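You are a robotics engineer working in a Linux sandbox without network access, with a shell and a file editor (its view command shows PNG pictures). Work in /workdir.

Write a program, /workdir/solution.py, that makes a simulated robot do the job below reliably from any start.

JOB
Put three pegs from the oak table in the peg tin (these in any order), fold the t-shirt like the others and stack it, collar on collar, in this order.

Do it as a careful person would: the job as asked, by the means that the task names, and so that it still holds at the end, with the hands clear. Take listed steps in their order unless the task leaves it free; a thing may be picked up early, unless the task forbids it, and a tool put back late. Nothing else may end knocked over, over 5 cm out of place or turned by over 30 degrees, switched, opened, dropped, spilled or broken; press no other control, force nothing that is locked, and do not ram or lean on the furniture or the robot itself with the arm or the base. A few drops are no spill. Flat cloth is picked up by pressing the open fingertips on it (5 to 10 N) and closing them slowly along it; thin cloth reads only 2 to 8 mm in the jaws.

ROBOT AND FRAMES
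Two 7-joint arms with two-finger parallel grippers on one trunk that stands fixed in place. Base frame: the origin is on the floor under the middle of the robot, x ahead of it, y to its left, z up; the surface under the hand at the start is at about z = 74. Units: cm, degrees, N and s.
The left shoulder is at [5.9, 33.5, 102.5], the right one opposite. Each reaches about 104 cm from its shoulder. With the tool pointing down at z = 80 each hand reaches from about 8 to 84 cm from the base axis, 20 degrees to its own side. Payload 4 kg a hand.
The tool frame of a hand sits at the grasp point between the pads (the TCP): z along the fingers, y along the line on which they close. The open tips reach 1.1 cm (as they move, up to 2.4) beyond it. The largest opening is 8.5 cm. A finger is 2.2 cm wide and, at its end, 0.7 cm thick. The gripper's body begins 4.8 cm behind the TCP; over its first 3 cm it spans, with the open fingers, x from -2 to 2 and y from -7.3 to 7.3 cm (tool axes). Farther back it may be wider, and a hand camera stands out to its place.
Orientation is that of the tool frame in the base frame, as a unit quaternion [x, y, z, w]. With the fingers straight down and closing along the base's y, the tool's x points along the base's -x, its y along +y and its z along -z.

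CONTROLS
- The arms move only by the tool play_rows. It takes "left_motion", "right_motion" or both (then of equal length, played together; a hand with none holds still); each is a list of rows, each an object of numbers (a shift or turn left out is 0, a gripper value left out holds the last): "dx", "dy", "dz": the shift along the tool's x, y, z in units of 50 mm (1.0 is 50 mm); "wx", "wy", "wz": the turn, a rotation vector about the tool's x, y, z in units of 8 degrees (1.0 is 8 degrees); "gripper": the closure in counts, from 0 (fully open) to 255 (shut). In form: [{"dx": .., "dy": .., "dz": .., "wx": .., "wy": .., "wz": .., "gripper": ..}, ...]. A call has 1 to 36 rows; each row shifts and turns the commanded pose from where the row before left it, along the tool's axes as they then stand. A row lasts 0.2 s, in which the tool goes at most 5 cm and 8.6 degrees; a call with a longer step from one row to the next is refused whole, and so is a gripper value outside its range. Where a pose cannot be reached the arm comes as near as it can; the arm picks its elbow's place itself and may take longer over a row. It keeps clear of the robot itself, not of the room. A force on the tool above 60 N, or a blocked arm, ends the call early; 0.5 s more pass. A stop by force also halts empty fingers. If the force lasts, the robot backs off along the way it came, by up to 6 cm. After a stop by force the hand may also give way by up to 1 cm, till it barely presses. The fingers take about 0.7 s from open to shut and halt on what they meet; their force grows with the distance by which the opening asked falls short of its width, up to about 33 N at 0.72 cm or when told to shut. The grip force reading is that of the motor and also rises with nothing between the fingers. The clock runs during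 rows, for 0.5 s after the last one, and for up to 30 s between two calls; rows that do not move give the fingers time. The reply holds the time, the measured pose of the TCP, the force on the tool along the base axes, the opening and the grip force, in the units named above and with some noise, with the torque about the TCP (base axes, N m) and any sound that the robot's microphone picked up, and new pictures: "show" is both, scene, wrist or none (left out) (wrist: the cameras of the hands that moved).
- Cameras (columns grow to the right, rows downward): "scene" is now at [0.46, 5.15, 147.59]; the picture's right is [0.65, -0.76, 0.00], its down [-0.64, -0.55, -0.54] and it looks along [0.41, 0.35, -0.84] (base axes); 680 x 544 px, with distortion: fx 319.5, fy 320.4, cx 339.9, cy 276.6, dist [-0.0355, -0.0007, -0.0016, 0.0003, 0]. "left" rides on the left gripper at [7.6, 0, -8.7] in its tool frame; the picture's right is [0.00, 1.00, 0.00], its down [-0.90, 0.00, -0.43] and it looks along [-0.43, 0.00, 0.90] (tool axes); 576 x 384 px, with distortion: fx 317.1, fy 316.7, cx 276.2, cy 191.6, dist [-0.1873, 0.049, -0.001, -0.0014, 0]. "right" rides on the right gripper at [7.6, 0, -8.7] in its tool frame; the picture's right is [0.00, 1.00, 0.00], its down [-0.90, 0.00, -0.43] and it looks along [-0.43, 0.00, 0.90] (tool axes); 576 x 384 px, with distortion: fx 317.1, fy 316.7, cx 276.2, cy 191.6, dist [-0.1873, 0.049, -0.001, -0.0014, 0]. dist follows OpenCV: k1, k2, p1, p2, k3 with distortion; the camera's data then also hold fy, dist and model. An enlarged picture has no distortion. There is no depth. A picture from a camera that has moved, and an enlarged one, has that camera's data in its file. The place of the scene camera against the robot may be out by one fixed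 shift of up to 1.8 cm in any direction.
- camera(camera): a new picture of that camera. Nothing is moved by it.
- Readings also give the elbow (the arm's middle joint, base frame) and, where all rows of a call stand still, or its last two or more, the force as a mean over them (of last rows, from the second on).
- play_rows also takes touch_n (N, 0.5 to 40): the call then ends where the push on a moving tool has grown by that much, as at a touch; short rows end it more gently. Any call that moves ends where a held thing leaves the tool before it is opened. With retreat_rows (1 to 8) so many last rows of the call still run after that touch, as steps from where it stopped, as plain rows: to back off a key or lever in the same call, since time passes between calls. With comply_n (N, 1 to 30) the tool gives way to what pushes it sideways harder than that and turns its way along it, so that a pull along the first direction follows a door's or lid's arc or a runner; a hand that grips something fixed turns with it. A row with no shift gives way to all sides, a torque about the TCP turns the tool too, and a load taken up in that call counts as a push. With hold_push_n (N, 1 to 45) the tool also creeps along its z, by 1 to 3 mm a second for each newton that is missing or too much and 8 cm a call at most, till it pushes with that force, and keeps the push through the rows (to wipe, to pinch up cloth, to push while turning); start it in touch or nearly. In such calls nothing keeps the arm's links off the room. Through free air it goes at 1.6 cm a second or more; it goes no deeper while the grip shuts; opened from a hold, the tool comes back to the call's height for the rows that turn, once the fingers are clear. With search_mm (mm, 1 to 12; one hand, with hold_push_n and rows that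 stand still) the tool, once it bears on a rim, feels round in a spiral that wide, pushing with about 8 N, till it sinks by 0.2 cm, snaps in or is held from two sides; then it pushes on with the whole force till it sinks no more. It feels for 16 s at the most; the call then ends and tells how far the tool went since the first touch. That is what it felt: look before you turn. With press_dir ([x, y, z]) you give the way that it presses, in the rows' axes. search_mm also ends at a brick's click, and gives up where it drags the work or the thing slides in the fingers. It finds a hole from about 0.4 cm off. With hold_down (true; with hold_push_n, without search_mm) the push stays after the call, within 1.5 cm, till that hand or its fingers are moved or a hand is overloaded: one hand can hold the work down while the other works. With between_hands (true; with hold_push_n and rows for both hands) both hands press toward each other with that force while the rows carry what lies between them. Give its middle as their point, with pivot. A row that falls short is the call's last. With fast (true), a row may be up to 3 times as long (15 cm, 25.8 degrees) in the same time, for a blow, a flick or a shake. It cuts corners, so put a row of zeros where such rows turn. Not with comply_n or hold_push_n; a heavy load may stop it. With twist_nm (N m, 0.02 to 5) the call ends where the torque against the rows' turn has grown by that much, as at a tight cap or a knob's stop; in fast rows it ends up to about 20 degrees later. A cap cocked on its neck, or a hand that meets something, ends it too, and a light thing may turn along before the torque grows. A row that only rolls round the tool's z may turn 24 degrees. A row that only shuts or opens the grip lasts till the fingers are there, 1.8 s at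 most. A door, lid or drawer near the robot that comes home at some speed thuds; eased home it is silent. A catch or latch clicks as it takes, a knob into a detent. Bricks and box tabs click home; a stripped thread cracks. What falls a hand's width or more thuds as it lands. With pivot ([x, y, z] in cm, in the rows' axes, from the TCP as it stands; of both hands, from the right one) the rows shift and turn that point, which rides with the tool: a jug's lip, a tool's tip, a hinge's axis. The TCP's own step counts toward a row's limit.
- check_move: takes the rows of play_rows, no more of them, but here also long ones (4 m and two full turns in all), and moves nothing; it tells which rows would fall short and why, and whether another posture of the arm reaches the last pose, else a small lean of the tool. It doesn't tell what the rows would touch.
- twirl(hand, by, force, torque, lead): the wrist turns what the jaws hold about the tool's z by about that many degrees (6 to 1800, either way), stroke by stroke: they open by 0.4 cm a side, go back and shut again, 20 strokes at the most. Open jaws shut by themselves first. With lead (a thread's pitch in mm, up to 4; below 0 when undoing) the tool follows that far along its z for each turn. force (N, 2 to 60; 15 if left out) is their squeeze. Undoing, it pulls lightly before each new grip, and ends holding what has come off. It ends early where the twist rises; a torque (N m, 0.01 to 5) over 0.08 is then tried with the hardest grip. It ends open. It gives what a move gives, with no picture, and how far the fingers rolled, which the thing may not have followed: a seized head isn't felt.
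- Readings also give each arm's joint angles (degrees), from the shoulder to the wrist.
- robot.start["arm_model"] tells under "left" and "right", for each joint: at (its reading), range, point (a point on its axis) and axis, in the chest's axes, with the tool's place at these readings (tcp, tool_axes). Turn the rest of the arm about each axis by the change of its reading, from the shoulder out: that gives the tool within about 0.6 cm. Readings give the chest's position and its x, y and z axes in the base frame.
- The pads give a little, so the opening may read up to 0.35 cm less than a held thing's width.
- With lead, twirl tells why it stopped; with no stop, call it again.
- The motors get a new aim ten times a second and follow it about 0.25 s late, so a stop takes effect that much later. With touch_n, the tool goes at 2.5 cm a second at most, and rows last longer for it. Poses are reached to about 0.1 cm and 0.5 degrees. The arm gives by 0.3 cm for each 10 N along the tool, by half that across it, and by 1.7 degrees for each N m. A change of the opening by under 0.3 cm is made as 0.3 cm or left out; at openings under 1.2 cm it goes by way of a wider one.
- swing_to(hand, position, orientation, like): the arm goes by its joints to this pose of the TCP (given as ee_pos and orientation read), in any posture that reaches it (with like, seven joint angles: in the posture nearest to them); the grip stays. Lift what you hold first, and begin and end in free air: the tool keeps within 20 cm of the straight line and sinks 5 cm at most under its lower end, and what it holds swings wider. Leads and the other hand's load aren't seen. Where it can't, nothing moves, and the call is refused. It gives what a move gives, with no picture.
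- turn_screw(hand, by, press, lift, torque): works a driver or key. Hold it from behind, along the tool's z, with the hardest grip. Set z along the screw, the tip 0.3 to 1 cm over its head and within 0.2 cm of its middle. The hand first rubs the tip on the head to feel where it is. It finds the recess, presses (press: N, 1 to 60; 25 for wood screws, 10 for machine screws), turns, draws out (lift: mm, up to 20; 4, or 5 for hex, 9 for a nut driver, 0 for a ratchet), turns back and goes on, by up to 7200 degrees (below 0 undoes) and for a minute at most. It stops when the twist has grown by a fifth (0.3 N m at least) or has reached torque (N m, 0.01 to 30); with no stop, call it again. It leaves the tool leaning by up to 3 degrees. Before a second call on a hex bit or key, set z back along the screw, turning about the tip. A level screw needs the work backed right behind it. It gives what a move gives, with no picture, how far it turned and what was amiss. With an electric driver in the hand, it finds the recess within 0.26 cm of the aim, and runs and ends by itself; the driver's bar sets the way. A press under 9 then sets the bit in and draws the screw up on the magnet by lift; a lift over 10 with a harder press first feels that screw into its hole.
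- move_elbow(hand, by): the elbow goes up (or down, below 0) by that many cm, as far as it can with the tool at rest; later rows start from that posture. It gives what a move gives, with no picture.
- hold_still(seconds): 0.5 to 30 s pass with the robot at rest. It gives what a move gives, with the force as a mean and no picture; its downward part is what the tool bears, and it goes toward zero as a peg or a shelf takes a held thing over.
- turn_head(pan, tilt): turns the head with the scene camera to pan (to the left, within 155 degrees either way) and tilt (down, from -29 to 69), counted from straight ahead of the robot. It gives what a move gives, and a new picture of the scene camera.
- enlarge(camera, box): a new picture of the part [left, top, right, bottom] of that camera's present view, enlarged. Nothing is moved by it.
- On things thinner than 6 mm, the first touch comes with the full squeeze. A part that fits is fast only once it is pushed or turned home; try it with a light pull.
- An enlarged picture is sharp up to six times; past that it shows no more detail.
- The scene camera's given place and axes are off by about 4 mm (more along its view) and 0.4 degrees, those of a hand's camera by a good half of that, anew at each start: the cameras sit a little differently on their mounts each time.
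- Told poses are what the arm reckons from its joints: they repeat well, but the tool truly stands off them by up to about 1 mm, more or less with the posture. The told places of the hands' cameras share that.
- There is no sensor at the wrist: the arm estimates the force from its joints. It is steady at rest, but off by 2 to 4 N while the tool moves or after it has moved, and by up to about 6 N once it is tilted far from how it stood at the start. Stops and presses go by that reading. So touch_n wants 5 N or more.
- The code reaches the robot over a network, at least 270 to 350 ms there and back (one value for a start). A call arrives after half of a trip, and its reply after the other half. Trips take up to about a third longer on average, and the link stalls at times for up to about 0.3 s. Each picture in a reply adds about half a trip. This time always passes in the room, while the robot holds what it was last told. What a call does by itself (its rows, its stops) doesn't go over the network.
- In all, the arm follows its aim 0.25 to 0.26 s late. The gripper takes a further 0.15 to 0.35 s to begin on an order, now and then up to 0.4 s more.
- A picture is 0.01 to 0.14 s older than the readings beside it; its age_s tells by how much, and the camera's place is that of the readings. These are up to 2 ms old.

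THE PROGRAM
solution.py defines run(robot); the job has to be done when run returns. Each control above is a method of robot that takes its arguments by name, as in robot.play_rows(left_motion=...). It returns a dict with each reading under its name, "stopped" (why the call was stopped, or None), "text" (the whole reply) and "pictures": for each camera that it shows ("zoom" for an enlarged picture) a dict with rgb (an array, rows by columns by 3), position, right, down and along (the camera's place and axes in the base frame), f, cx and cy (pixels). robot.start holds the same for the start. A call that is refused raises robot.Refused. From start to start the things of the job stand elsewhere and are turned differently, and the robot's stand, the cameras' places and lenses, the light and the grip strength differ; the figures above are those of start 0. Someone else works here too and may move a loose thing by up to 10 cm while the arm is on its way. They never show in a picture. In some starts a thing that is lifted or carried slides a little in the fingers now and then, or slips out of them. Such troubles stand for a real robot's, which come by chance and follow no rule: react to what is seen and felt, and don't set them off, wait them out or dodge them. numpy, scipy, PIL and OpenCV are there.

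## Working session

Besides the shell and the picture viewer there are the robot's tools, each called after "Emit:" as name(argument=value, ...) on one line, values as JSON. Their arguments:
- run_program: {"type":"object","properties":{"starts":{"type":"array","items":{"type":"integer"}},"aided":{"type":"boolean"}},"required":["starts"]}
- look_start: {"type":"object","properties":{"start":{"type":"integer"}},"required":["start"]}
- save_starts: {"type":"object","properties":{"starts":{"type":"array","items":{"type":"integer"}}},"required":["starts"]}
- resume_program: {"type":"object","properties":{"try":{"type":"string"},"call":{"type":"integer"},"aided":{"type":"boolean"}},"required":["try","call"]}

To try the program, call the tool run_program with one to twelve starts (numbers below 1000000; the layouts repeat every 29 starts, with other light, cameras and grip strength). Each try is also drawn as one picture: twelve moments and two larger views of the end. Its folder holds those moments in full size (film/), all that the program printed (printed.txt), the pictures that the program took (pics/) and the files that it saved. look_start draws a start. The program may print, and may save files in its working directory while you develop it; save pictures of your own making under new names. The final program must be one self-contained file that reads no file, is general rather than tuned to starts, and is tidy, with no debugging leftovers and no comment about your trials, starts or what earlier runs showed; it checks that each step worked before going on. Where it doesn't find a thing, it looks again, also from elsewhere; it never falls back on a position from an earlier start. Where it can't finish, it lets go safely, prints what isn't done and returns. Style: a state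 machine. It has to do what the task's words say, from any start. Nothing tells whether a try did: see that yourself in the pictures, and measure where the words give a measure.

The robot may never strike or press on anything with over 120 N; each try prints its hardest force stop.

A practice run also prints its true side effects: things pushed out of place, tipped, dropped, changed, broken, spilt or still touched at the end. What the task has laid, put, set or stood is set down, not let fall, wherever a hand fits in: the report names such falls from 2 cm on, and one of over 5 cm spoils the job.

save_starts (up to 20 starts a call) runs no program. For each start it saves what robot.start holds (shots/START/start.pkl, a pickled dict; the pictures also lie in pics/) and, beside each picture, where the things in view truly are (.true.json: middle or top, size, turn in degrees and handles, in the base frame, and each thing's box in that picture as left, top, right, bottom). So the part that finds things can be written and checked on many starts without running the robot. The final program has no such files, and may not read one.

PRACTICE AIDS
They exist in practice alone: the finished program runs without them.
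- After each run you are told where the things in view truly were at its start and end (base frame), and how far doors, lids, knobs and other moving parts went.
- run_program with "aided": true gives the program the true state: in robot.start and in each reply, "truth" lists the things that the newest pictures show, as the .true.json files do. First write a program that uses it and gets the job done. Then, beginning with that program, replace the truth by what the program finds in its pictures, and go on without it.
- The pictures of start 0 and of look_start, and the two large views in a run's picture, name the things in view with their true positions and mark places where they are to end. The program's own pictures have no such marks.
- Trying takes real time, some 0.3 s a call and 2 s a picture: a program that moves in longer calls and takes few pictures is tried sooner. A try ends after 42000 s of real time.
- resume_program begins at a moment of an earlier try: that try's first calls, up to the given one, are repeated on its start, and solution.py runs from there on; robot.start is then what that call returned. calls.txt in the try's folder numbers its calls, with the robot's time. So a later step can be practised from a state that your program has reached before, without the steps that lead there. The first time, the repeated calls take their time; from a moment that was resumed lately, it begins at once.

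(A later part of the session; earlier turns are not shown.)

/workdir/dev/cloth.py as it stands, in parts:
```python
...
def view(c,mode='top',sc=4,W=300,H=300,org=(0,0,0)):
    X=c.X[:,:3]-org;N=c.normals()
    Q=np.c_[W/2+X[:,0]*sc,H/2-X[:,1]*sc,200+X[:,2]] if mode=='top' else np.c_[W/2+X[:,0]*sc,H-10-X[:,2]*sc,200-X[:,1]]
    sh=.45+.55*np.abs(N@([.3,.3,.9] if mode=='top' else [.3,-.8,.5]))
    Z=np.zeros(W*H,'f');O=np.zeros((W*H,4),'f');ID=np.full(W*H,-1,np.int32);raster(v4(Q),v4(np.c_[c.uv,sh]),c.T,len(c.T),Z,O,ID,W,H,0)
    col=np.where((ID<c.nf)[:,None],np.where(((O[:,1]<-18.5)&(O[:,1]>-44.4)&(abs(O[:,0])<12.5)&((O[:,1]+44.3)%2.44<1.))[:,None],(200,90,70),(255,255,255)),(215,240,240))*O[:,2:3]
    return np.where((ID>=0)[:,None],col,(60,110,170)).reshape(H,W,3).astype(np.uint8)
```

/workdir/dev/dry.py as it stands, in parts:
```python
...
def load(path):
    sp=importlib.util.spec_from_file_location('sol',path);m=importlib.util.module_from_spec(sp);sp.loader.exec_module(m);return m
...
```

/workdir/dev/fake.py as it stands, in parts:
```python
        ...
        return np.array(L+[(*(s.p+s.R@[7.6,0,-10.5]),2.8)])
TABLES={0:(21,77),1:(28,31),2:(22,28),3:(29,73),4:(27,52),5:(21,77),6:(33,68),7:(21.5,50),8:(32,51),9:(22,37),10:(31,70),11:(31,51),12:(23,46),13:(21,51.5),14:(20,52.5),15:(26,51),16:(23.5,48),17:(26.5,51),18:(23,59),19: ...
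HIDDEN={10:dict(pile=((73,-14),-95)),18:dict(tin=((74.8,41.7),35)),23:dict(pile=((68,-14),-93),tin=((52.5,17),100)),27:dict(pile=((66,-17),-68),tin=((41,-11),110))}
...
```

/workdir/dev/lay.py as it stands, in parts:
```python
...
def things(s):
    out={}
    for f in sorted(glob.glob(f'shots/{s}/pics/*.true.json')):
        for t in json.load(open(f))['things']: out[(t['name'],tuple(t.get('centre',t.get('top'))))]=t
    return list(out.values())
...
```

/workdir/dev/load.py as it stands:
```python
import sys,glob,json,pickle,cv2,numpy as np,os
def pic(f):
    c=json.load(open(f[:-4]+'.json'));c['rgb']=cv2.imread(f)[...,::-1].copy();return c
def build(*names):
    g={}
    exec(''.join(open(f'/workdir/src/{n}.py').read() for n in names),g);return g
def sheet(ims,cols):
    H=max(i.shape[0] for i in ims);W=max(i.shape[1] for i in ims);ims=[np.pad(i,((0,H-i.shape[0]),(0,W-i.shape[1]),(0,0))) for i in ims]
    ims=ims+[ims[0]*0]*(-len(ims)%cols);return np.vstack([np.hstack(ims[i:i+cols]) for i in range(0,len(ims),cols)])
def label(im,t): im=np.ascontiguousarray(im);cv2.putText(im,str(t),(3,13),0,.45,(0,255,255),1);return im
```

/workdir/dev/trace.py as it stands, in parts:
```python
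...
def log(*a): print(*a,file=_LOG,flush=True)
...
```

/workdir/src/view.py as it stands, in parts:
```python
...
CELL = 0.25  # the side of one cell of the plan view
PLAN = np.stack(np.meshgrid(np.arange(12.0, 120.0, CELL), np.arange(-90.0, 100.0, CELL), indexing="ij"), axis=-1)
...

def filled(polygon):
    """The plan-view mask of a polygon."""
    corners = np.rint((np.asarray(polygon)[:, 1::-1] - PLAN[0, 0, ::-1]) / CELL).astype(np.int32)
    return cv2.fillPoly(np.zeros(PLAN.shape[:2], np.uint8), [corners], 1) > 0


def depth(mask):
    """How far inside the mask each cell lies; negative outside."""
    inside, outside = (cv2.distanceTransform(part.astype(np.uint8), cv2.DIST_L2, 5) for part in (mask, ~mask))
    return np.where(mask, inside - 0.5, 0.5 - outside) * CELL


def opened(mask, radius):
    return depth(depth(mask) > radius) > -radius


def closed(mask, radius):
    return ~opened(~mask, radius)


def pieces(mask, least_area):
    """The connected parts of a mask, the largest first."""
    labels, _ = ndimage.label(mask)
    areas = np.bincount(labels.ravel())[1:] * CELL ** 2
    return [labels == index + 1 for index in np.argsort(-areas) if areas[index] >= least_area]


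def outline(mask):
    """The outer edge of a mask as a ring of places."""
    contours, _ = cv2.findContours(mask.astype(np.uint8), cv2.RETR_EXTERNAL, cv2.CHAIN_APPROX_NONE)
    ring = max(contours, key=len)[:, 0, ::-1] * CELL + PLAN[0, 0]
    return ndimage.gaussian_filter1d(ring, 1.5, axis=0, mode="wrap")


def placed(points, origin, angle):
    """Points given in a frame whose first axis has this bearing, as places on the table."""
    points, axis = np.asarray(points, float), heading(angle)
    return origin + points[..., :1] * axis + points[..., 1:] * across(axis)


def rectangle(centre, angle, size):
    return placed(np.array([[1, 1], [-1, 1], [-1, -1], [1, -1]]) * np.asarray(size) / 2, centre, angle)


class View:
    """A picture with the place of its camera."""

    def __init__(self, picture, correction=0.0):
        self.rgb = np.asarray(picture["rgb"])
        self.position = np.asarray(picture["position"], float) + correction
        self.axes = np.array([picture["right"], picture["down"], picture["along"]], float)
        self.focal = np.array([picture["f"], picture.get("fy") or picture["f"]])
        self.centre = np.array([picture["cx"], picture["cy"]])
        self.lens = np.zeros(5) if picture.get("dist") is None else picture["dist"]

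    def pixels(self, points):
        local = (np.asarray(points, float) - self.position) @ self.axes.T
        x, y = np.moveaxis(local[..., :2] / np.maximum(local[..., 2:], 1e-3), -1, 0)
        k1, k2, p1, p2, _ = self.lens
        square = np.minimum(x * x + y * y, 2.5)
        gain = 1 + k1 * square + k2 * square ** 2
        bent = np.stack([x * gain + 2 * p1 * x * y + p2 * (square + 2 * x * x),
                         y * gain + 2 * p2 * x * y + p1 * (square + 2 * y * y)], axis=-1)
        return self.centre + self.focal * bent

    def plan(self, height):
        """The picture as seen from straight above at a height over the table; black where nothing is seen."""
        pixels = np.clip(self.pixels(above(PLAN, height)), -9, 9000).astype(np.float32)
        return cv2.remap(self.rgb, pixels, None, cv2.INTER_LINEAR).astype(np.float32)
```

View /workdir/tmp/a.png

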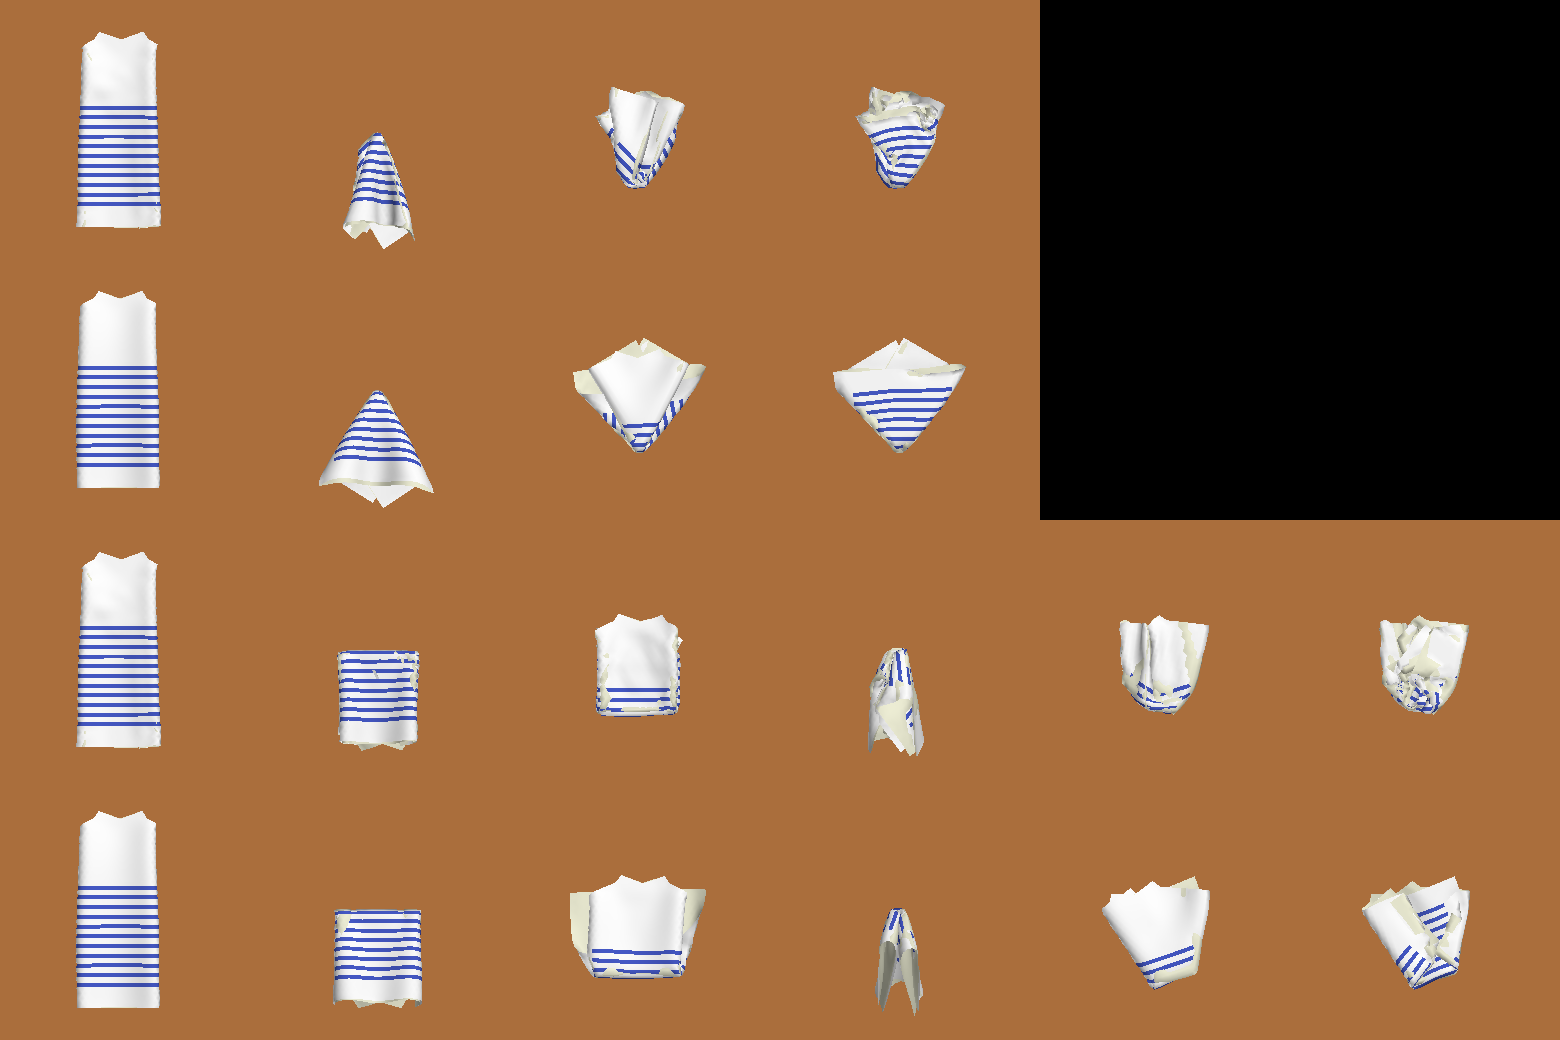

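```bash
cd /workdir && cp src/arms.py dev/arms_old.py && cat > src/arms.py <<'E'
"""Put three pegs in the peg tin, then fold the t-shirt and stack it on the pile."""
from collections import namedtuple

import cv2
import numpy as np
from scipy import ndimage, optimize
from scipy.spatial.transform import Rotation

HANDS = ("left", "right")
SIDE = {"left": 1, "right": -1}
SHOULDER = {hand: np.array([6.0, 33.0 * SIDE[hand], 102.5]) for hand in HANDS}
UPPER_ARM, FOREARM, HAND_LENGTH = 42.1, 31.4, 33.35
FINGER = 2.4  # from the TCP to the ends of the shut fingers
TABLE = 74.0
UP = np.array([0.0, 0.0, 1.0])


class Trouble(Exception):
    """A step did not go as it should."""


# ---------------------------------------------------------------- geometry

def dot(first, second):
    return np.einsum("...i,...i->...", first, second)


def length(vector):
    return np.sqrt(dot(vector, vector))


def unit(vector):
    return vector / (length(vector)[..., None] + 1e-9)


def heading(degrees):
    return np.stack([np.cos(np.radians(degrees)), np.sin(np.radians(degrees))], axis=-1)


def bearing(vector):
    return np.degrees(np.arctan2(vector[..., 1], vector[..., 0]))


def wrap(degrees, period=360.0):
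    return (degrees + period / 2) % period - period / 2


def across(vector):
    """The vector turned a quarter turn to the left."""
    return np.stack([-vector[..., 1], vector[..., 0]], axis=-1)


def with_z(xy, z):
    return np.stack(np.broadcast_arrays(xy[..., 0], xy[..., 1], z), axis=-1)


def above(xy, height):
    """The point at a height over the table."""
    return with_z(xy, TABLE + height)


def grid(*ranges):
    """Every combination of the ranges' values, one flat array for each range."""
    return [values.ravel() for values in np.meshgrid(*ranges, indexing="ij")]


def over(value, easy, limit):
    """A cost that is zero as far as `easy`, one at `limit` and steep beyond it."""
    share = np.maximum((value - easy) / (limit - easy), 0)
    return np.minimum(share, 1) ** 3 + 30 * np.maximum(share - 1, 0)


# ---------------------------------------------------------------- postures

# The fingertips' place, the way the fingers point, and the bearing of the camera's side of the hand.
Posture = namedtuple("Posture", "tip pointing yaw cost opening", defaults=(0.0, None))


def aim(direction, lean):
    """Straight down, leant toward a bearing."""
    return with_z(heading(direction) * np.sin(np.radians(lean))[..., None], -np.cos(np.radians(lean)))


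def camera_side(pointing, yaw):
    level = with_z(heading(yaw), 0.0)
    return unit(level - pointing * dot(level, pointing)[..., None])


def tool_axes(posture):
    side = camera_side(posture.pointing, posture.yaw)
    return Rotation.from_matrix(np.column_stack([side, np.cross(posture.pointing, side), posture.pointing]))


def outward(hand, tip):
    return bearing(tip[..., :2] - SHOULDER[hand][:2])


def arm_joints(hand, tip, pointing):
    """The elbow, held upright, and the wrist."""
    wrist = tip - HAND_LENGTH * pointing
    span, along = length(wrist - SHOULDER[hand])[..., None], unit(wrist - SHOULDER[hand])
    out = np.minimum((span ** 2 + UPPER_ARM ** 2 - FOREARM ** 2) / (2 * span), UPPER_ARM)
    return SHOULDER[hand] + along * out + unit(UP - along * along[..., 2:]) * np.sqrt(UPPER_ARM ** 2 - out ** 2), wrist


def effort(hand, tip, pointing, yaw, other=None):
    """How near a posture comes to the arm's limits, to the table and to the other hand's fingertips."""
    elbow, wrist = arm_joints(hand, tip, pointing)
    reach, forearm = wrist - SHOULDER[hand], unit(wrist - elbow)
    span, swing = length(reach), bearing(reach)
    camera = tip + 7.6 * camera_side(pointing, yaw) - 11.1 * pointing
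    out = unit(reach[..., :2])
    slopes = [np.degrees(np.arctan2(dot(link[..., :2], out), -link[..., 2])) for link in (forearm, pointing)]
    lean = np.degrees(np.arccos(-pointing[..., 2]))
    cost = (over(span, 60, 71.5) + over(span, 38, 31) + over(-SIDE[hand] * swing, 55, 82)
            + over(dot(forearm, pointing), 0.1, -0.3) + over(slopes[0] - slopes[1], 25, -8)
            + over(abs(yaw - swing), 100, 160) + over(lean - 4 * (tip[..., 2] - TABLE), 22, 53)
            + over(camera[..., 2] - TABLE, 10, 7))
    if other is not None:
        apart = (other - tip)[..., :2]
        room = np.maximum(length(apart) / 2, length(apart) - 11)
        for point, radius, margin in ((camera, 3, 3), (tip - 12 * pointing, 4.5, 2), (wrist, 5, 7)):
            cost = cost + over(room - radius - dot((point - tip)[..., :2], unit(apart)), margin, 0.3)
    return cost


def cheapest(tip, pointings, yaws, costs):
    """The best of the postures that lie along the last axis of the costs."""
    pick = costs.argmin(axis=-1)[..., None]
    pointing = np.take_along_axis(np.broadcast_to(pointings, costs.shape + (3,)), pick[..., None], -2)[..., 0, :]
    return Posture(tip, pointing, np.take_along_axis(np.broadcast_to(yaws, costs.shape), pick, -1)[..., 0], costs.min(axis=-1))


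def hold_posture(hand, tip, yaw, other=None, level=0.0):
    """The easiest posture with a given yaw. `level` weighs keeping both fingertips equally high."""
    swerves, leans = grid(np.arange(-150.0, 181, 30), np.array([0.0, 8, 16, 24, 32, 39, 46, 52, 59, 67, 76, 85]))
    useful = (leans < 35) & ((leans > 0) | (swerves == 0)) | (abs(swerves) < 70) & (leans > 0)
    yaw, out = np.asarray(yaw)[..., None], outward(hand, tip)[..., None]
    pointings = aim(np.where(level, yaw + 30 * np.rint((out - yaw) / 30), out) + swerves[useful], leans[useful])
    costs = effort(hand, tip[..., None, :], pointings, yaw, None if other is None else other[..., None, :])
    costs += 0.3 * length(pointings - aim(out, 0 if level else 18)) ** 2 + level * dot(pointings[..., :2], heading(yaw + 90)) ** 2
    return cheapest(tip, pointings, yaw, costs)


def pinch_posture(hand, tip, ridge, skew, other=None):
    """The easiest posture with level fingertips that pinch up a ridge along a bearing, give or take `skew`.

    Hands that work close together turn their cameras toward each other and lean their wrists apart.
    """
    skews, flips, leans = grid(np.linspace(-1, 1, 5), np.array([0.0, 180.0]), np.array([-15.0, -7, 0, 9, 17, 24, 30, 36, 42, 48]))
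    out = outward(hand, tip)[..., None]
    yaws = out + wrap(np.asarray(ridge)[..., None] + flips + skews * skew - out)
    pointings = aim(yaws, leans)
    costs = effort(hand, tip[..., None, :], pointings, yaws, None if other is None else other[..., None, :])
    costs += 0.5 * skews ** 2 + 0.1 * (leans / 30) ** 2 + 0.1 * ((yaws - out) / 90) ** 2
    if other is not None:
        apart = (other - tip)[..., None, :2]
        costs += 9 * ((length(apart) < 20) & (dot(heading(yaws), apart) < 0))
    return cheapest(tip, pointings, yaws, costs)


def crowding(postures):
    """How near the arms come to each other."""
    if len(postures) < 2:
        return 0.0
    points = []
    for hand, posture in postures.items():
        elbow, wrist = arm_joints(hand, posture.tip, posture.pointing)
        links = ((SHOULDER[hand], elbow), (elbow, wrist), (wrist, posture.tip - 9 * posture.pointing))
        points.append(np.stack([a + (b - a) * share for a, b in links for share in (0, 0.25, 0.5, 0.75)], axis=-2))
    return over(length(points[0][..., None, :] - points[1][..., None, :, :]).min(axis=(-1, -2)), 22, 12.5)


def total(postures):
    return sum(posture.cost for posture in postures.values()) + crowding(postures)


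# ---------------------------------------------------------------- arms

class Arms:
    """Moves the hands through postures and keeps the newest readings."""

    def __init__(self, robot):
        self.robot = robot
        self.now = dict(robot.start)

    def call(self, control, **arguments):
        try:
            reply = getattr(self.robot, control)(**arguments)
        except self.robot.Refused as refusal:
            raise Trouble(f"{control} was refused: {refusal}") from refusal
        self.now.update(reply)
        return reply

    def axes(self, hand):
        return Rotation.from_quat(self.now[hand + "_orientation"])

    def tip(self, hand):
        return self.now[hand + "_ee_pos"] + self.axes(hand).apply(FINGER * UP)

    def posture(self, hand):
        _, closing, pointing = self.axes(hand).as_matrix().T
        out = outward(hand, self.tip(hand))
        return Posture(self.tip(hand), pointing, out + wrap(bearing(closing) + 90 - out))

    def opening(self, hand):
        return self.now[hand + "_opening"]

    def rows(self, stations, pace):
        """Rows that take the hands from station to station in step with each other."""
        poses = {hand: (self.tip(hand), self.axes(hand)) for hand in stations[0]}
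        rows = {hand: [] for hand in poses}
        for station in stations:
            legs, count = {}, 1
            for hand, (tip, axes) in poses.items():
                shift, turn = station[hand].tip - tip, (axes.inv() * tool_axes(station[hand])).as_rotvec()
                far = length(shift) + FINGER * length(turn[:2])
                count = max(count, int(np.ceil(max(far / 4.9 / pace, np.degrees(length(turn)) / 8.4 / max(pace, 1)))))
                legs[hand] = shift, turn
            for hand, (shift, turn) in legs.items():
                step = Rotation.from_rotvec(turn / count)
                for _ in range(count):
                    tip, axes = poses[hand]
                    poses[hand] = tip + shift / count, axes * step
                    along = axes.inv().apply(shift / count) + FINGER * (UP - step.apply(UP))
                    row = dict(zip(("dx", "dy", "dz", "wx", "wy", "wz"), [*along / 5, *np.degrees(turn) / count / 8]))
                    if station[hand].opening is not None:
                        row["gripper"] = closure(station[hand].opening)
                    rows[hand].append({name: float(value) for name, value in row.items()})
        return rows

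    def move(self, stations, pace=1.0, **options):
        """Play the stations, each a posture for every moving hand. Tells whether a touch ended the move."""
        rows = self.rows(stations, pace)
        if pace > 1:
            options["fast"] = True
        for first in range(0, len(next(iter(rows.values()))), 36):
            reply = self.call("play_rows", **{hand + "_motion": rows[hand][first:first + 36] for hand in rows}, **options)
            if reply["stopped"] and "touch_n" in options and "left the tool" not in reply["stopped"]:
                return True
            if reply["stopped"] or "out of reach" in reply["text"]:
                raise Trouble(reply["stopped"] or "a hand fell short")
        return False

    def grip(self, hands, opening):
        self.call("play_rows", **{hand + "_motion": [{"gripper": closure(opening)}] for hand in hands})

    def arcs(self, goals, opening=None):
        """Stations that take the hands round their shoulders to the goals' places and yaws."""
        stations = [{} for _ in range(4)]
        for hand, goal in goals.items():
            start, end = (np.array([outward(hand, p.tip), length((p.tip - SHOULDER[hand])[:2]), p.tip[2], p.yaw])
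                          for p in (self.posture(hand), goal))
            for index, station in enumerate(stations, 1):
                angle, radius, z, yaw = start + (end - start) * index / len(stations)
                tip = with_z(SHOULDER[hand][:2] + radius * heading(angle), z)
                others = [other.tip for name, other in goals.items() if name != hand and index == len(stations)]
                station[hand] = hold_posture(hand, tip, yaw, *others)._replace(opening=opening)
        return stations

    @staticmethod
    def parking(hand):
        tip = above(SHOULDER[hand][:2] + 46 * heading(72.0 * SIDE[hand]), 30)
        return hold_posture(hand, tip, outward(hand, tip))

    def reset(self, hand):
        """Swing to the parking place with the elbow upright."""
        goal = self.parking(hand)
        self.call("swing_to", hand=hand, position=(goal.tip - FINGER * goal.pointing).tolist(),
                  orientation=tool_axes(goal).as_quat().tolist(), like=[-72, 21, 0, 77, 0, 82, 0])

    def park(self):
        """Raise the hands and take them out to the sides, clear of the head's view."""
        away = {hand: self.posture(hand) for hand in HANDS if length(self.tip(hand) - self.parking(hand).tip) > 2}
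        if away:
            tips = {hand: with_z(now.tip, max(now.tip[2], TABLE + 15)) for hand, now in away.items()}
            self.move([{hand: hold_posture(hand, tips[hand], now.yaw, partner(tips, hand)) for hand, now in away.items()}], 1.5)
            self.move(self.arcs({hand: self.parking(hand) for hand in away}), 1.5)
        for hand in HANDS:
            if max(abs(self.now[hand + "_joint angles"][joint]) for joint in (2, 4)) > 30:
                self.reset(hand)


def closure(opening):
    return float(255 * (1 - opening / 8.5))


def partner(places, hand):
    """The other hand's place, if it has one."""
    return next((place for name, place in places.items() if name != hand), None)
E
cat > dev/t_col.py <<'E'
from load import *
globals().update(build('arms','view'))
from fake import TABLES
for d in sorted(glob.glob('runs/008*'))+sorted(glob.glob('runs/005*'))[:6]:
    s=int(d.split('start')[1]);f=sorted(glob.glob(d+'/pics/*zoom.png') or glob.glob(d+'/pics/*scene.png')[-1:])[0 if '005' in d else 3]
    t=View(pic(f)).plan(.5);c=np.log((t[...,2]+3)/(t[...,0]+3));x,y=TABLES[s];m=(depth(filled(rectangle(np.array([x+36,y-50]),0,(72,100))))>4)&(t.sum(-1)>0)
    w=np.median(c[m]);h=np.histogram(c[m]-w,np.arange(-.4,2.6,.15))[0]*CELL**2;wh=m&(c>w+.55)&(c<w+1.1)
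    print(s,round(w,2),' '.join(f'{v:.0f}' for v in h),'wood',np.median(t[m],0),'white',np.median(t[wh],0),np.percentile(t[wh].mean(-1),1).round())
E
python dev/t_col.py
```

```text
16 -0.66 120 1800 1329 376 36 136 1692 239 52 20 7 10 9 10 19 15 11 6 3 wood [148. 103.  73.] white [191. 182. 181.] 51.0
17 -0.78 149 1671 1293 302 79 46 1139 935 42 14 9 9 7 15 16 8 3 1 0 wood [217. 149.  95.] white [253. 237. 218.] 80.0
19 -0.71 55 1687 1293 349 96 35 1643 335 52 14 11 11 8 16 16 11 8 3 1 wood [172. 121.  81.] white [210. 203. 195.] 63.0
20 -0.76 117 1622 1460 461 67 28 741 993 177 21 5 8 8 17 12 6 2 0 0 wood [160. 112.  72.] white [206. 197. 183.] 70.0
21 -0.84 18 503 3536 1092 135 23 16 419 57 40 13 7 8 10 17 10 7 4 2 wood [135.  92.  57.] white [178. 171. 160.] 36.0
7 -0.85 60 1398 1703 400 96 22 322 1374 192 24 7 7 7 12 12 7 2 1 0 wood [167. 110.  69.] white [208. 189. 172.] 56.0
0 -0.73 22 880 2680 1037 231 54 223 559 58 15 16 25 37 50 8 5 8 12 3 wood [150. 107.  72.] white [197. 193. 187.] 75.0
1 -0.89 21 652 3099 786 236 37 111 637 137 17 15 23 27 32 36 19 17 13 5 wood [132.  88.  53.] white [172. 162. 147.] 49.0
18 -0.92 27 664 3071 716 222 63 193 690 44 8 19 25 42 54 18 24 22 7 2 wood [163. 105.  63.] white [204. 184. 162.] 41.0
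2 -0.88 14 564 3036 835 282 48 142 697 85 23 21 24 34 40 20 13 23 20 1 wood [163. 106.  66.] white [214. 193. 180.] 53.0
22 -0.78 17 622 3011 886 233 39 168 670 74 14 5 9 44 66 29 8 12 12 3 wood [160. 108.  72.] white [201. 189. 186.] 61.0
23 -0.8 20 1001 2473 970 292 109 230 580 44 6 6 7 13 49 58 24 21 13 2 wood [165. 113.  72.] white [207. 194. 182.] 51.0
```

```bash
cd /workdir && python - <<'E'
s=open('src/view.py').read()
s=s.replace('''def filled(polygon):''','''def smooth_sample(field, xy):
    return ndimage.map_coordinates(field, np.moveaxis((xy - PLAN[0, 0]) / CELL, -1, 0), order=1, mode="nearest")


def filled(polygon):''')
s=s.replace('''    points, axis = np.asarray(points, float), heading(angle)
    return origin + points[..., :1] * axis + points[..., 1:] * across(axis)
''','''    points, axis = np.asarray(points, float), heading(angle)[..., None, :]
    return origin[..., None, :] + points[..., :1] * axis + points[..., 1:] * across(axis)
''')
s=s.replace('''class View:''','''def fit(field, shape, guess, prior=lambda _: ()):
    """The numbers that put the points of shape(numbers) where the field is zero, and the points' mean miss."""
    def misses(change):
        return np.append(smooth_sample(field, shape(guess + change)), prior(guess + change))

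    change = optimize.least_squares(lambda x: misses(x - 100), np.full(len(guess), 100.0), loss="cauchy", f_scale=0.6,
                                    diff_step=1e-3, max_nfev=40).x - 100
    return guess + change, np.minimum(abs(smooth_sample(field, shape(guess + change))), 4).mean()


class View:''')
s=s.replace('''    def plan(self, height):''','''    def ray(self, pixel):
        """The way to what a pixel of an enlarged picture shows."""
        return unit(np.append((pixel - self.centre) / self.focal, 1) @ self.axes)

    def behind(self, points):
        """The places on the table that these points hide."""
        return (self.position + (points - self.position) * (self.position[2] - TABLE) / (self.position - points)[..., 2:])[..., :2]

    def plan(self, height):''')
open('src/view.py','w').write(s)
E
cat > src/scene.py <<'E'


# ---------------------------------------------------------------- the table and the rigid things on it

TABLE_SIZE = np.array([72.0, 100.0])
PILE_SIZE, PILE_HEIGHT = np.array([24.4, 21.5]), 4.1
TIN_SIZE, TIN_HEIGHT = np.array([15.0, 10.0]), 4.5
Place = namedtuple("Place", "centre angle")


def find_table(view):
    """The middle of the rectangle of the table's size that has an edge along each of its sides."""
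    plan = view.plan(0)
    seen = depth(plan.sum(axis=-1) > 0) > 1.5
    shades = np.log(plan + 3) @ np.array([[0.3, -1.0], [0.3, 0.0], [0.3, 1.0]])
    rows, columns = (TABLE_SIZE / CELL).astype(int)
    score = 0
    for axis, (run, apart) in enumerate(((columns, rows), (rows, columns))):
        slopes = ndimage.gaussian_filter(shades, np.roll([1.5, 8], axis), order=np.roll([1, 0], axis), axes=(0, 1))
        edges = ndimage.maximum_filter1d(np.minimum(length(slopes), 0.025) * seen, 7, axis)
        lines = ndimage.gaussian_filter1d(ndimage.uniform_filter1d(edges, run, 1 - axis, mode="constant"), 2, axis)
        score = score + sum(ndimage.shift(lines, np.roll([way * apart // 2, 0], axis), order=0) for way in (-1, 1))
    return PLAN[np.unravel_index(np.argmax(score * (abs(PLAN[..., 0] - 65) < 20)), score.shape)]


def box_outline(view, centre, angle, size, height):
    """Places along the outline of a box as the camera sees it against the table."""
    corners = rectangle(centre, angle, size)
    points = []
    for start, end in zip(corners, np.roll(corners, -1, axis=0)):
        edge = start + (end - start) * np.linspace(0.2, 0.8, 7)[:, None]
        side_shows = dot(across(start - end), view.position[:2] - start) > 0
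        points.append(view.behind(above(edge, 0 if side_shows else height)))
    return np.concatenate(points)


def fit_box(view, mask, size, height, guesses):
    """The place of a box that best explains a mask, and the mean miss of its outline."""
    field = depth(mask)
    fits = [fit(field, lambda x: box_outline(view, x[:2], x[2], size, height), np.append(*guess)) for guess in guesses]
    numbers, miss = min(fits, key=lambda result: result[1])
    return Place(numbers[:2], numbers[2]), miss


def turned_guesses(view, mask, height):
    middle = PLAN[mask].mean(axis=0)
    middle += (view.position[:2] - middle) * height / 2 / (view.position[2] - TABLE)
    return [Place(middle, angle) for angle in range(0, 180, 30)]


class Scene:
    """What one picture shows on the table. Colour tells wood, white cloth, its stripes and the blue tin apart."""

    def __init__(self, view, table):
        self.view, self.plan = view, view.plan(0)
        self.top = filled(rectangle(table, 0.0, TABLE_SIZE))
        light = self.plan.mean(axis=-1)
        blue = np.log((self.plan[..., 2] + 3) / (self.plan[..., 0] + 3))
        inner = (depth(self.top) > 3) & (light > 0)
        wood = inner & (blue < np.percentile(blue[inner], 25) + 0.3)
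        self.blue = np.where((depth(self.top) > -3.5) & (light > 8), blue - np.median(blue[wood]), 0)
        self.light = light / np.median(light[wood])
        self.tin_mask = self.find_tin_mask()
        white = (self.blue > 0.43) & (self.light > 0.5) & (depth(self.tin_mask) < -0.8)
        self.white = opened(ndimage.binary_fill_holes(closed(opened(white, 0.2), 0.4)), 0.4)
        self.stripes = self.white & (self.blue > np.median(self.blue[self.white]) + 0.17) if self.white.any() else self.white

    def find_tin_mask(self):
        hulls = [filled(cv2.convexHull(outline(piece).astype(np.float32))[:, 0])
                 for piece in pieces(closed((self.blue > 1.15) & (self.light < 0.9), 0.4), 15)]
        fits = [hull for hull in hulls if 130 < hull.sum() * CELL ** 2 < 330]
        return max(fits, key=lambda hull: self.blue[hull].mean(), default=np.zeros_like(self.top))

    def tin(self):
        if not self.tin_mask.any():
            return None
        place, miss = fit_box(self.view, self.tin_mask, TIN_SIZE, TIN_HEIGHT, turned_guesses(self.view, self.tin_mask, TIN_HEIGHT))
        return place if miss < 0.8 else None

    def pile(self, last=None):
        """The pile's place; its angle is the way to the collar, the end without stripes."""
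        found = []
        for piece in pieces(self.white, 400):
            guesses = turned_guesses(self.view, piece, PILE_HEIGHT) + [last] * (last is not None)
            place, miss = fit_box(self.view, piece, PILE_SIZE, PILE_HEIGHT, guesses)
            marks = PLAN[self.stripes & self.covered(place, PILE_SIZE, PILE_HEIGHT) & (depth(piece) > 1)]
            if miss < 0.8 and len(marks) * CELL ** 2 > 15:
                to_collar = self.view.behind(above(place.centre, PILE_HEIGHT)) - np.median(marks, axis=0)
                angle = place.angle + 90 * np.rint(wrap(bearing(to_collar) - place.angle) / 90)
                found.append(fit_box(self.view, piece, PILE_SIZE, PILE_HEIGHT, [Place(place.centre, wrap(angle))]))
        return min(found, key=lambda result: result[1])[0] if found else None

    def covered(self, place, size, height):
        corners = rectangle(*place, size)
        points = np.concatenate([corners, self.view.behind(above(corners, height))])
        return filled(cv2.convexHull(points.astype(np.float32))[:, 0])
E
cat > dev/t_scene.py <<'E'
from load import *
globals().update(build('arms','view','scene'))
from fake import TABLES,HIDDEN,things
import time
ims=[]
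for d in sorted(glob.glob('runs/008*'))+sorted(glob.glob('runs/005*')):
    s=int(d.split('start')[1]);f=sorted(glob.glob(d+'/pics/*scene.png'))[-1 if '005' in d else 2];t=time.time()
    v=View(pic(f));tb=find_table(v);S=Scene(v,tb);tin=S.tin();pile=S.pile();x,y=TABLES[s]
    T=things(s);g=lambda n:[t for t in T if t['name']==n];hid=HIDDEN.get(s,{})
    P=hid.get('pile') or (g('folded white t-shirt')[0]['centre'][:2],g('folded white t-shirt')[0]['yaw']);Q=hid.get('tin') or (g('peg tin')[0]['centre'][:2],g('peg tin')[0]['yaw'])
    e=lambda p,P,o,per:None if p is None else (*(p.centre-P[0]).round(1).tolist(),float(wrap(p.angle-P[1]-o,per).round(1)))
    print(s,'table',(tb-[x+36,y-50]).tolist(),'pile',e(pile,P,90,360),'tin',e(tin,Q,0,180),round(time.time()-t,1))
E
export OMP_NUM_THREADS=1 OPENBLAS_NUM_THREADS=1; python dev/t_scene.py
```

```text
16 table [-0.75, 0.0] pile None tin (0.4, 0.4, -0.7) 0.3
17 table [1.0, 0.75] pile None tin (0.6, -0.9, -1.4) 0.3
19 table [-0.25, 0.75] pile None tin (0.2, 1.7, 1.9) 0.3
20 table [0.75, 0.0] pile None tin (1.0, 0.4, 1.4) 0.3
21 table [-0.25, -4.5] pile None tin (-0.4, 0.7, -0.3) 0.3
7 table [0.5, 1.25] pile None tin (-0.2, -1.5, 1.1) 0.3
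0 table [2.0, 0.25] pile None tin (0.8, 0.0, -0.6) 0.3
1 table [-0.5, 0.0] pile None tin (0.6, -1.6, -0.3) 0.3
18 table [0.0, -20.0] pile None tin None 0.2
2 table [0.5, 0.25] pile None tin (0.4, 0.8, 0.9) 0.3
22 table [0.0, 0.0] pile None tin (1.9, -0.3, 0.2) 0.4
23 table [1.25, 0.75] pile None tin (3.8, -0.1, 3.7) 0.3
24 table [0.75, -7.5] pile None tin (0.7, -0.8, 2.6) 0.3
26 table [0.5, -0.5] pile None tin (-0.4, -0.6, 1.2) 0.3
3 table [-1.25, -0.5] pile None tin (0.5, -0.0, -1.7) 0.3
5 table [1.5, -1.25] pile None tin (0.7, -1.0, -1.1) 0.3
6 table [1.0, -1.25] pile None tin (1.7, -0.3, -0.4) 0.3
9 table [0.25, -0.5] pile None tin (0.9, -0.6, 0.5) 0.3
```

```bash
cd /workdir && cat > tmp/t.py <<'E'
import sys;sys.path.insert(0,'dev')
from load import *
globals().update(build('arms','view','scene'))
ims=[]
for d in ['runs/008_start21','runs/005_start18','runs/005_start24']:
    f=sorted(glob.glob(d+'/pics/*scene.png'))[-1 if '005' in d else 2]
    v=View(pic(f));tb=find_table(v);S=Scene(v,tb);im=S.plan[...,::-1].astype('u1').copy()
    for m,c in((S.top,(0,255,0)),(S.white,(0,0,255)),(S.tin_mask,(0,255,255))): im[abs(depth(m))<.2]=c
    im[S.stripes]=(255,0,255)
    for p in pieces(S.white,400):
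        pl,miss=fit_box(v,p,PILE_SIZE,PILE_HEIGHT,turned_guesses(v,p,4));print(pl,miss,(S.stripes&p).sum()/16)
    ims.append(im[::-1,::-1][:,130:690])
cv2.imwrite('tmp/a.png',sheet(ims,3))
E
python tmp/t.py
```

```text
Place(centre=array([ 55.41853718, -33.45695331]), angle=np.float64(35.672667092988945)) 0.97823244 45.75
Place(centre=array([ 49.32950445, -38.19039157]), angle=np.float64(23.13115208292588)) 0.9129098 16.5
```

View /workdir/tmp/a.png

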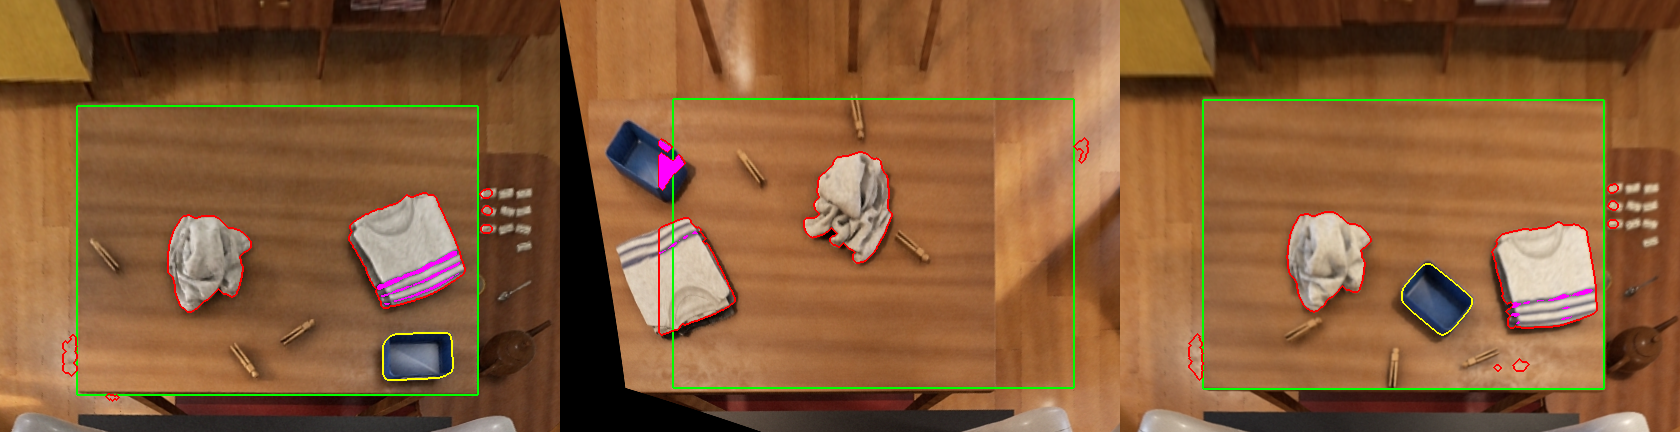

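```bash
cd /workdir && sed -i 's/21:(21.5,52.5)/21:(21.5,48)/; s/24:(22,54)/24:(22.5,46.5)/' dev/fake.py && cat > tmp/t.py <<'E'
import sys;sys.path.insert(0,'dev')
from load import *
globals().update(build('arms','view','scene'))
from fake import things
ims=[]
for s in (17,16,21,20):
    f=sorted(glob.glob(f'runs/008_start{s}/pics/*zoom.png'))[0];v=View(pic(f));T=[t for t in things(s) if t['name']=='folded white t-shirt']
    seen=set()
    c=np.array(T[0]['centre'][:2]);G=c+np.stack(np.meshgrid(np.arange(19,-19,-.1),np.arange(19,-19,-.1),indexing='ij'),-1)
    im=cv2.remap(v.rgb[...,::-1].copy(),v.pixels(above(G,4.1)).astype('f4'),None,cv2.INTER_CUBIC)
    for t in T:
        if t['centre'][2] in seen: continue
        seen.add(t['centre'][2]);print(s,{k:t[k] for k in t if k not in('box','name')})
        if t['centre'][2]>76.5: cv2.polylines(im,[((c+19-rectangle(np.array(t['centre'][:2]),t['yaw']+90,PILE_SIZE))[:,::-1]*10).astype('i4')],True,(0,255,0),1)
    ims.append(im)
cv2.imwrite('tmp/a.png',sheet(ims,4))
E
python tmp/t.py
```

```text
17 {'centre': [58.9, -25.1, 77.1], 'size': [21.5, 24.4, 2.1], 'yaw': -102.0, 'tilt': 0, 'foot_top_z': [76.1, 78.1]}
17 {'centre': [59.9, -25.4, 75.0], 'size': [21.5, 24.4, 2.1], 'yaw': -104.0, 'tilt': 0, 'foot_top_z': [73.8, 76.2]}
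16 {'centre': [56.0, -33.1, 77.1], 'size': [21.5, 24.4, 2.1], 'yaw': -102.0, 'tilt': 0, 'foot_top_z': [76.1, 78.1]}
16 {'centre': [57.0, -33.4, 75.0], 'size': [21.5, 24.4, 2.1], 'yaw': -105.0, 'tilt': 0, 'foot_top_z': [73.8, 76.2]}
21 {'centre': [55.9, -34.0, 77.1], 'size': [21.5, 24.4, 2.1], 'yaw': -65.0, 'tilt': 0, 'foot_top_z': [76.1, 78.1]}
21 {'centre': [56.7, -33.2, 75.0], 'size': [21.5, 24.4, 2.1], 'yaw': -68.0, 'tilt': 0, 'foot_top_z': [73.8, 76.2]}
20 {'centre': [55.8, -29.1, 77.1], 'size': [21.5, 24.4, 2.1], 'yaw': -95.0, 'tilt': 0, 'foot_top_z': [76.1, 78.1]}
20 {'centre': [56.7, -29.2, 75.0], 'size': [21.5, 24.4, 2.1], 'yaw': -98.0, 'tilt': 0, 'foot_top_z': [73.8, 76.2]}
```

View /workdir/tmp/a.png

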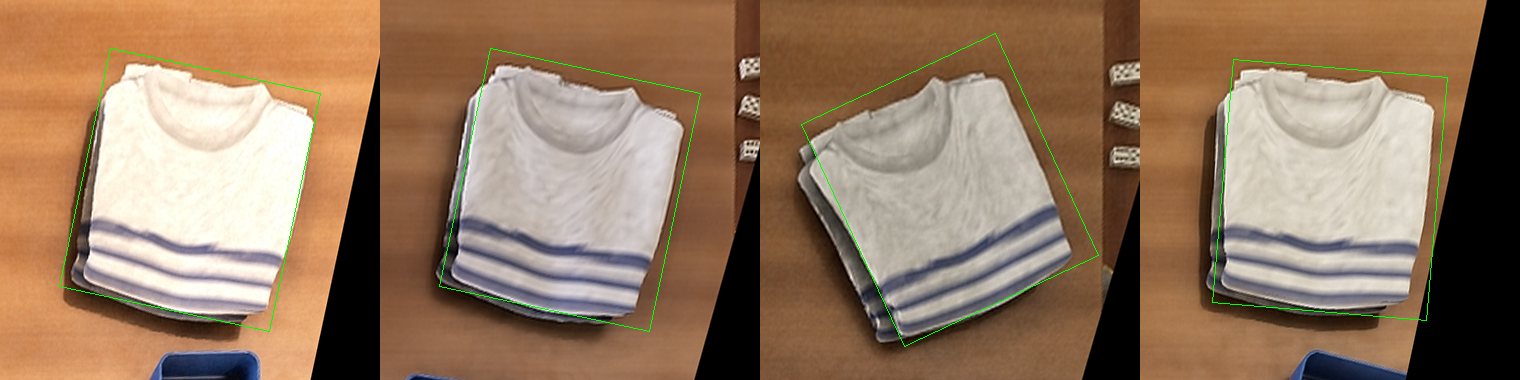

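```bash
cd /workdir && python - <<'E'
s=open('src/scene.py').read()
s=s.replace("PILE_SIZE, PILE_HEIGHT = np.array([24.4, 21.5]), 4.1","PILE_SIZE, PILE_HEIGHT = np.array([23.0, 20.6]), 3.7  # without the collar, which stands out")
s=s.replace("(self.light > 0.5)","(self.light > 0.22)")
s=s.replace("np.roll([1.5, 8], axis)","np.roll([1.2, 20], axis)").replace("np.minimum(length(slopes), 0.025) * seen, 7, axis)","np.minimum(length(slopes), 0.02) * seen, 5, axis)")
open('src/scene.py','w').write(s)
E
export OMP_NUM_THREADS=1 OPENBLAS_NUM_THREADS=1; python dev/t_scene.py; cat > tmp/t.py <<'E'
import sys;sys.path.insert(0,'dev')
from load import *
globals().update(build('arms','view','scene'))
from fake import TABLES
print([(s,(find_table(View(pickle.load(open(f'shots/{s}/start.pkl','rb'))['pictures']['scene']))-np.add(TABLES[s],[36,-50])).round().astype(int).tolist()) for s in range(29)])
E
python tmp/t.py
```

```text
16 table [-0.75, 0.0] pile (0.9, 0.4, 3.4) tin (0.4, 0.4, -0.7) 0.4
17 table [0.75, 0.5] pile None tin (0.6, -0.9, -1.4) 0.4
19 table [-0.25, 0.75] pile (0.4, 2.0, 2.4) tin (0.2, 1.7, 1.9) 0.4
20 table [0.5, 0.0] pile (1.3, 0.5, 1.1) tin (1.0, 0.4, 1.4) 0.4
21 table [-0.25, -0.25] pile (-0.3, 0.4, -0.4) tin (-0.4, 0.7, -0.3) 0.3
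7 table [0.25, 1.25] pile (0.1, -1.4, 1.8) tin (-0.2, -1.5, 1.1) 0.4
0 table [1.75, 0.0] pile (1.0, -0.0, 0.5) tin (0.8, 0.0, -0.6) 0.4
1 table [-0.5, 0.25] pile None tin (0.6, -1.6, -0.3) 0.4
18 table [-3.5, -20.0] pile None tin None 0.2
2 table [0.25, 0.25] pile None tin (0.4, 0.8, 0.9) 0.3
22 table [-0.25, 0.0] pile (2.3, -0.8, 1.5) tin (1.9, -0.3, 0.2) 0.4
23 table [1.25, 0.75] pile None tin (3.8, -0.1, 3.7) 0.4
24 table [0.25, 0.0] pile (0.7, -1.2, -0.4) tin (0.7, -0.8, 2.6) 0.4
26 table [0.25, -0.5] pile (0.1, -0.7, 1.1) tin (-0.4, -0.6, 1.2) 0.4
3 table [-1.25, -0.5] pile (1.7, 0.1, 1.0) tin (0.5, -0.0, -1.7) 0.4
5 table [1.5, -1.5] pile (1.0, -1.1, 0.5) tin (0.7, -1.0, -1.1) 0.4
6 table [0.75, -1.5] pile (2.2, -0.9, -1.6) tin (1.7, -0.3, -0.4) 0.4
9 table [0.25, -0.75] pile (0.9, -1.2, 0.5) tin (0.9, -0.6, 0.5) 0.4
[(0, [1, 0]), (1, [0, 1]), (2, [0, 0]), (3, [-1, 0]), (4, [0, 5]), (5, [2, -2]), (6, [1, -2]), (7, [0, 1]), (8, [1, 1]), (9, [0, -1]), (10, [2, -1]), (11, [1, 1]), (12, [0, 0]), (13, [0, 0]), (14, [1, -6]), (15, [0, 1]), (16, [0, 0]), (17, [0, 0]), (18, [0, 0]), (19, [0, 1]), (20, [0, 0]), (21, [0, 0]), (22, [0, 0]), (23, [1, 1]), (24, [0, 0]), (25, [0, 0]), (26, [0, 0]), (27, [1, 0]), (28, [0, 0])]
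```

```bash
cd /workdir && python - <<'E'
s=open('src/scene.py').read()
s=s.replace('''    """The middle of the rectangle of the table's size that has an edge along each of its sides."""''','''    """The middle of the rectangle of the table's size that holds the blue tin and has an edge along each side."""''')
s=s.replace('''    score = 0
''','''    blue = seen & (shades[..., 1] > np.median(shades[seen][:, 1]) + 1.15)
    score = 0.02 * np.minimum(ndimage.uniform_filter(blue * TABLE_SIZE.prod(), (rows, columns), mode="constant") / 110, 1)
''')
s=s.replace("np.median(self.blue[self.white]) + 0.17","np.median(self.blue[self.white]) + 0.11")
s=s.replace("len(marks) * CELL ** 2 > 15","len(marks) * CELL ** 2 > 8")
open('src/scene.py','w').write(s)
E
export OMP_NUM_THREADS=1 OPENBLAS_NUM_THREADS=1; python dev/t_scene.py | grep -E "^(17|1|18|2|23) "; python tmp/t.py | tr -d ' ' | grep -oE "\([0-9]+,\[-?[0-9]+,-?([3-9]|[0-9][0-9])\]\)"
```

```text
17 table [0.75, 0.5] pile (0.9, -0.6, 1.6) tin (0.6, -0.9, -1.4) 0.4
1 table [-0.5, 0.25] pile (1.0, -1.9, 1.4) tin (0.6, -1.6, -0.3) 0.4
18 table [0.0, -7.25] pile (1.3, 1.6, -0.3) tin (2.2, 2.0, 28.0) 0.4
2 table [0.25, 0.25] pile (0.8, 0.5, 2.8) tin (0.4, 0.8, 0.9) 0.3
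23 table [1.25, 0.75] pile (4.3, 1.1, 3.7) tin (3.8, -0.1, 3.7) 0.4
(4,[0,5])
(14,[1,-6])
```

```bash
cd /workdir && python - <<'E'
s=open('src/scene.py').read()
s=s.replace('''    blue = seen & (shades[..., 1] > np.median(shades[seen][:, 1]) + 1.15)
''','''    blue = depth(seen & (shades[..., 1] > np.median(shades[seen][:, 1]) + 1.15)) > -3
''').replace('mode="constant") / 110, 1)','mode="constant") / 400, 1)').replace("score = 0.02 *","score = 0.04 *")
s=s.replace("np.minimum(length(slopes), 0.02)","np.minimum(length(slopes), 0.03)")
open('src/scene.py','w').write(s)
E
export OMP_NUM_THREADS=1 OPENBLAS_NUM_THREADS=1; python dev/t_scene.py | cut -d' ' -f1-4 | tr '\n' ';'; python tmp/t.py | tr -d ' ' | grep -oE "\([0-9]+,\[-?[0-9]+,-?([3-9]|[0-9][0-9])\]\)"
cat > tmp/t2.py <<'E'
import sys;sys.path.insert(0,'dev')
from load import *
globals().update(build('arms','view','scene'))
ims=[]
for s in (4,14,18):
    v=View(pickle.load(open(f'shots/{s}/start.pkl','rb'))['pictures']['scene'] if s!=18 else pic(sorted(glob.glob('runs/005_start18/pics/*scene.png'))[-1]));tb=find_table(v);S=Scene(v,tb);im=S.plan[...,::-1].astype('u1').copy()
    im[(abs(depth(S.top))<.2)&((PLAN.sum(-1)//3)%3==0)]=(0,255,0);ims.append(im[::-1,::-1][60:,130:690])
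cv2.imwrite('tmp/a.png',sheet(ims,3))
E
python tmp/t2.py
```

```text
16 table [-0.75, 0.0];17 table [1.0, 0.5];19 table [0.0, 0.75];20 table [0.75, 0.0];21 table [0.0, -0.25];7 table [0.25, 1.25];0 table [1.75, 0.25];1 table [-0.5, 0.25];18 table [-0.25, -0.75];2 table [0.25, 0.25];22 table [-0.25, 0.0];23 table [1.25, 0.75];24 table [0.25, 0.0];26 table [0.5, -0.5];3 table [-1.25, -0.5];5 table [1.5, -1.25];6 table [0.75, -1.5];9 table [0.5, -0.5];(4,[0,5])
(14,[2,-6])
```

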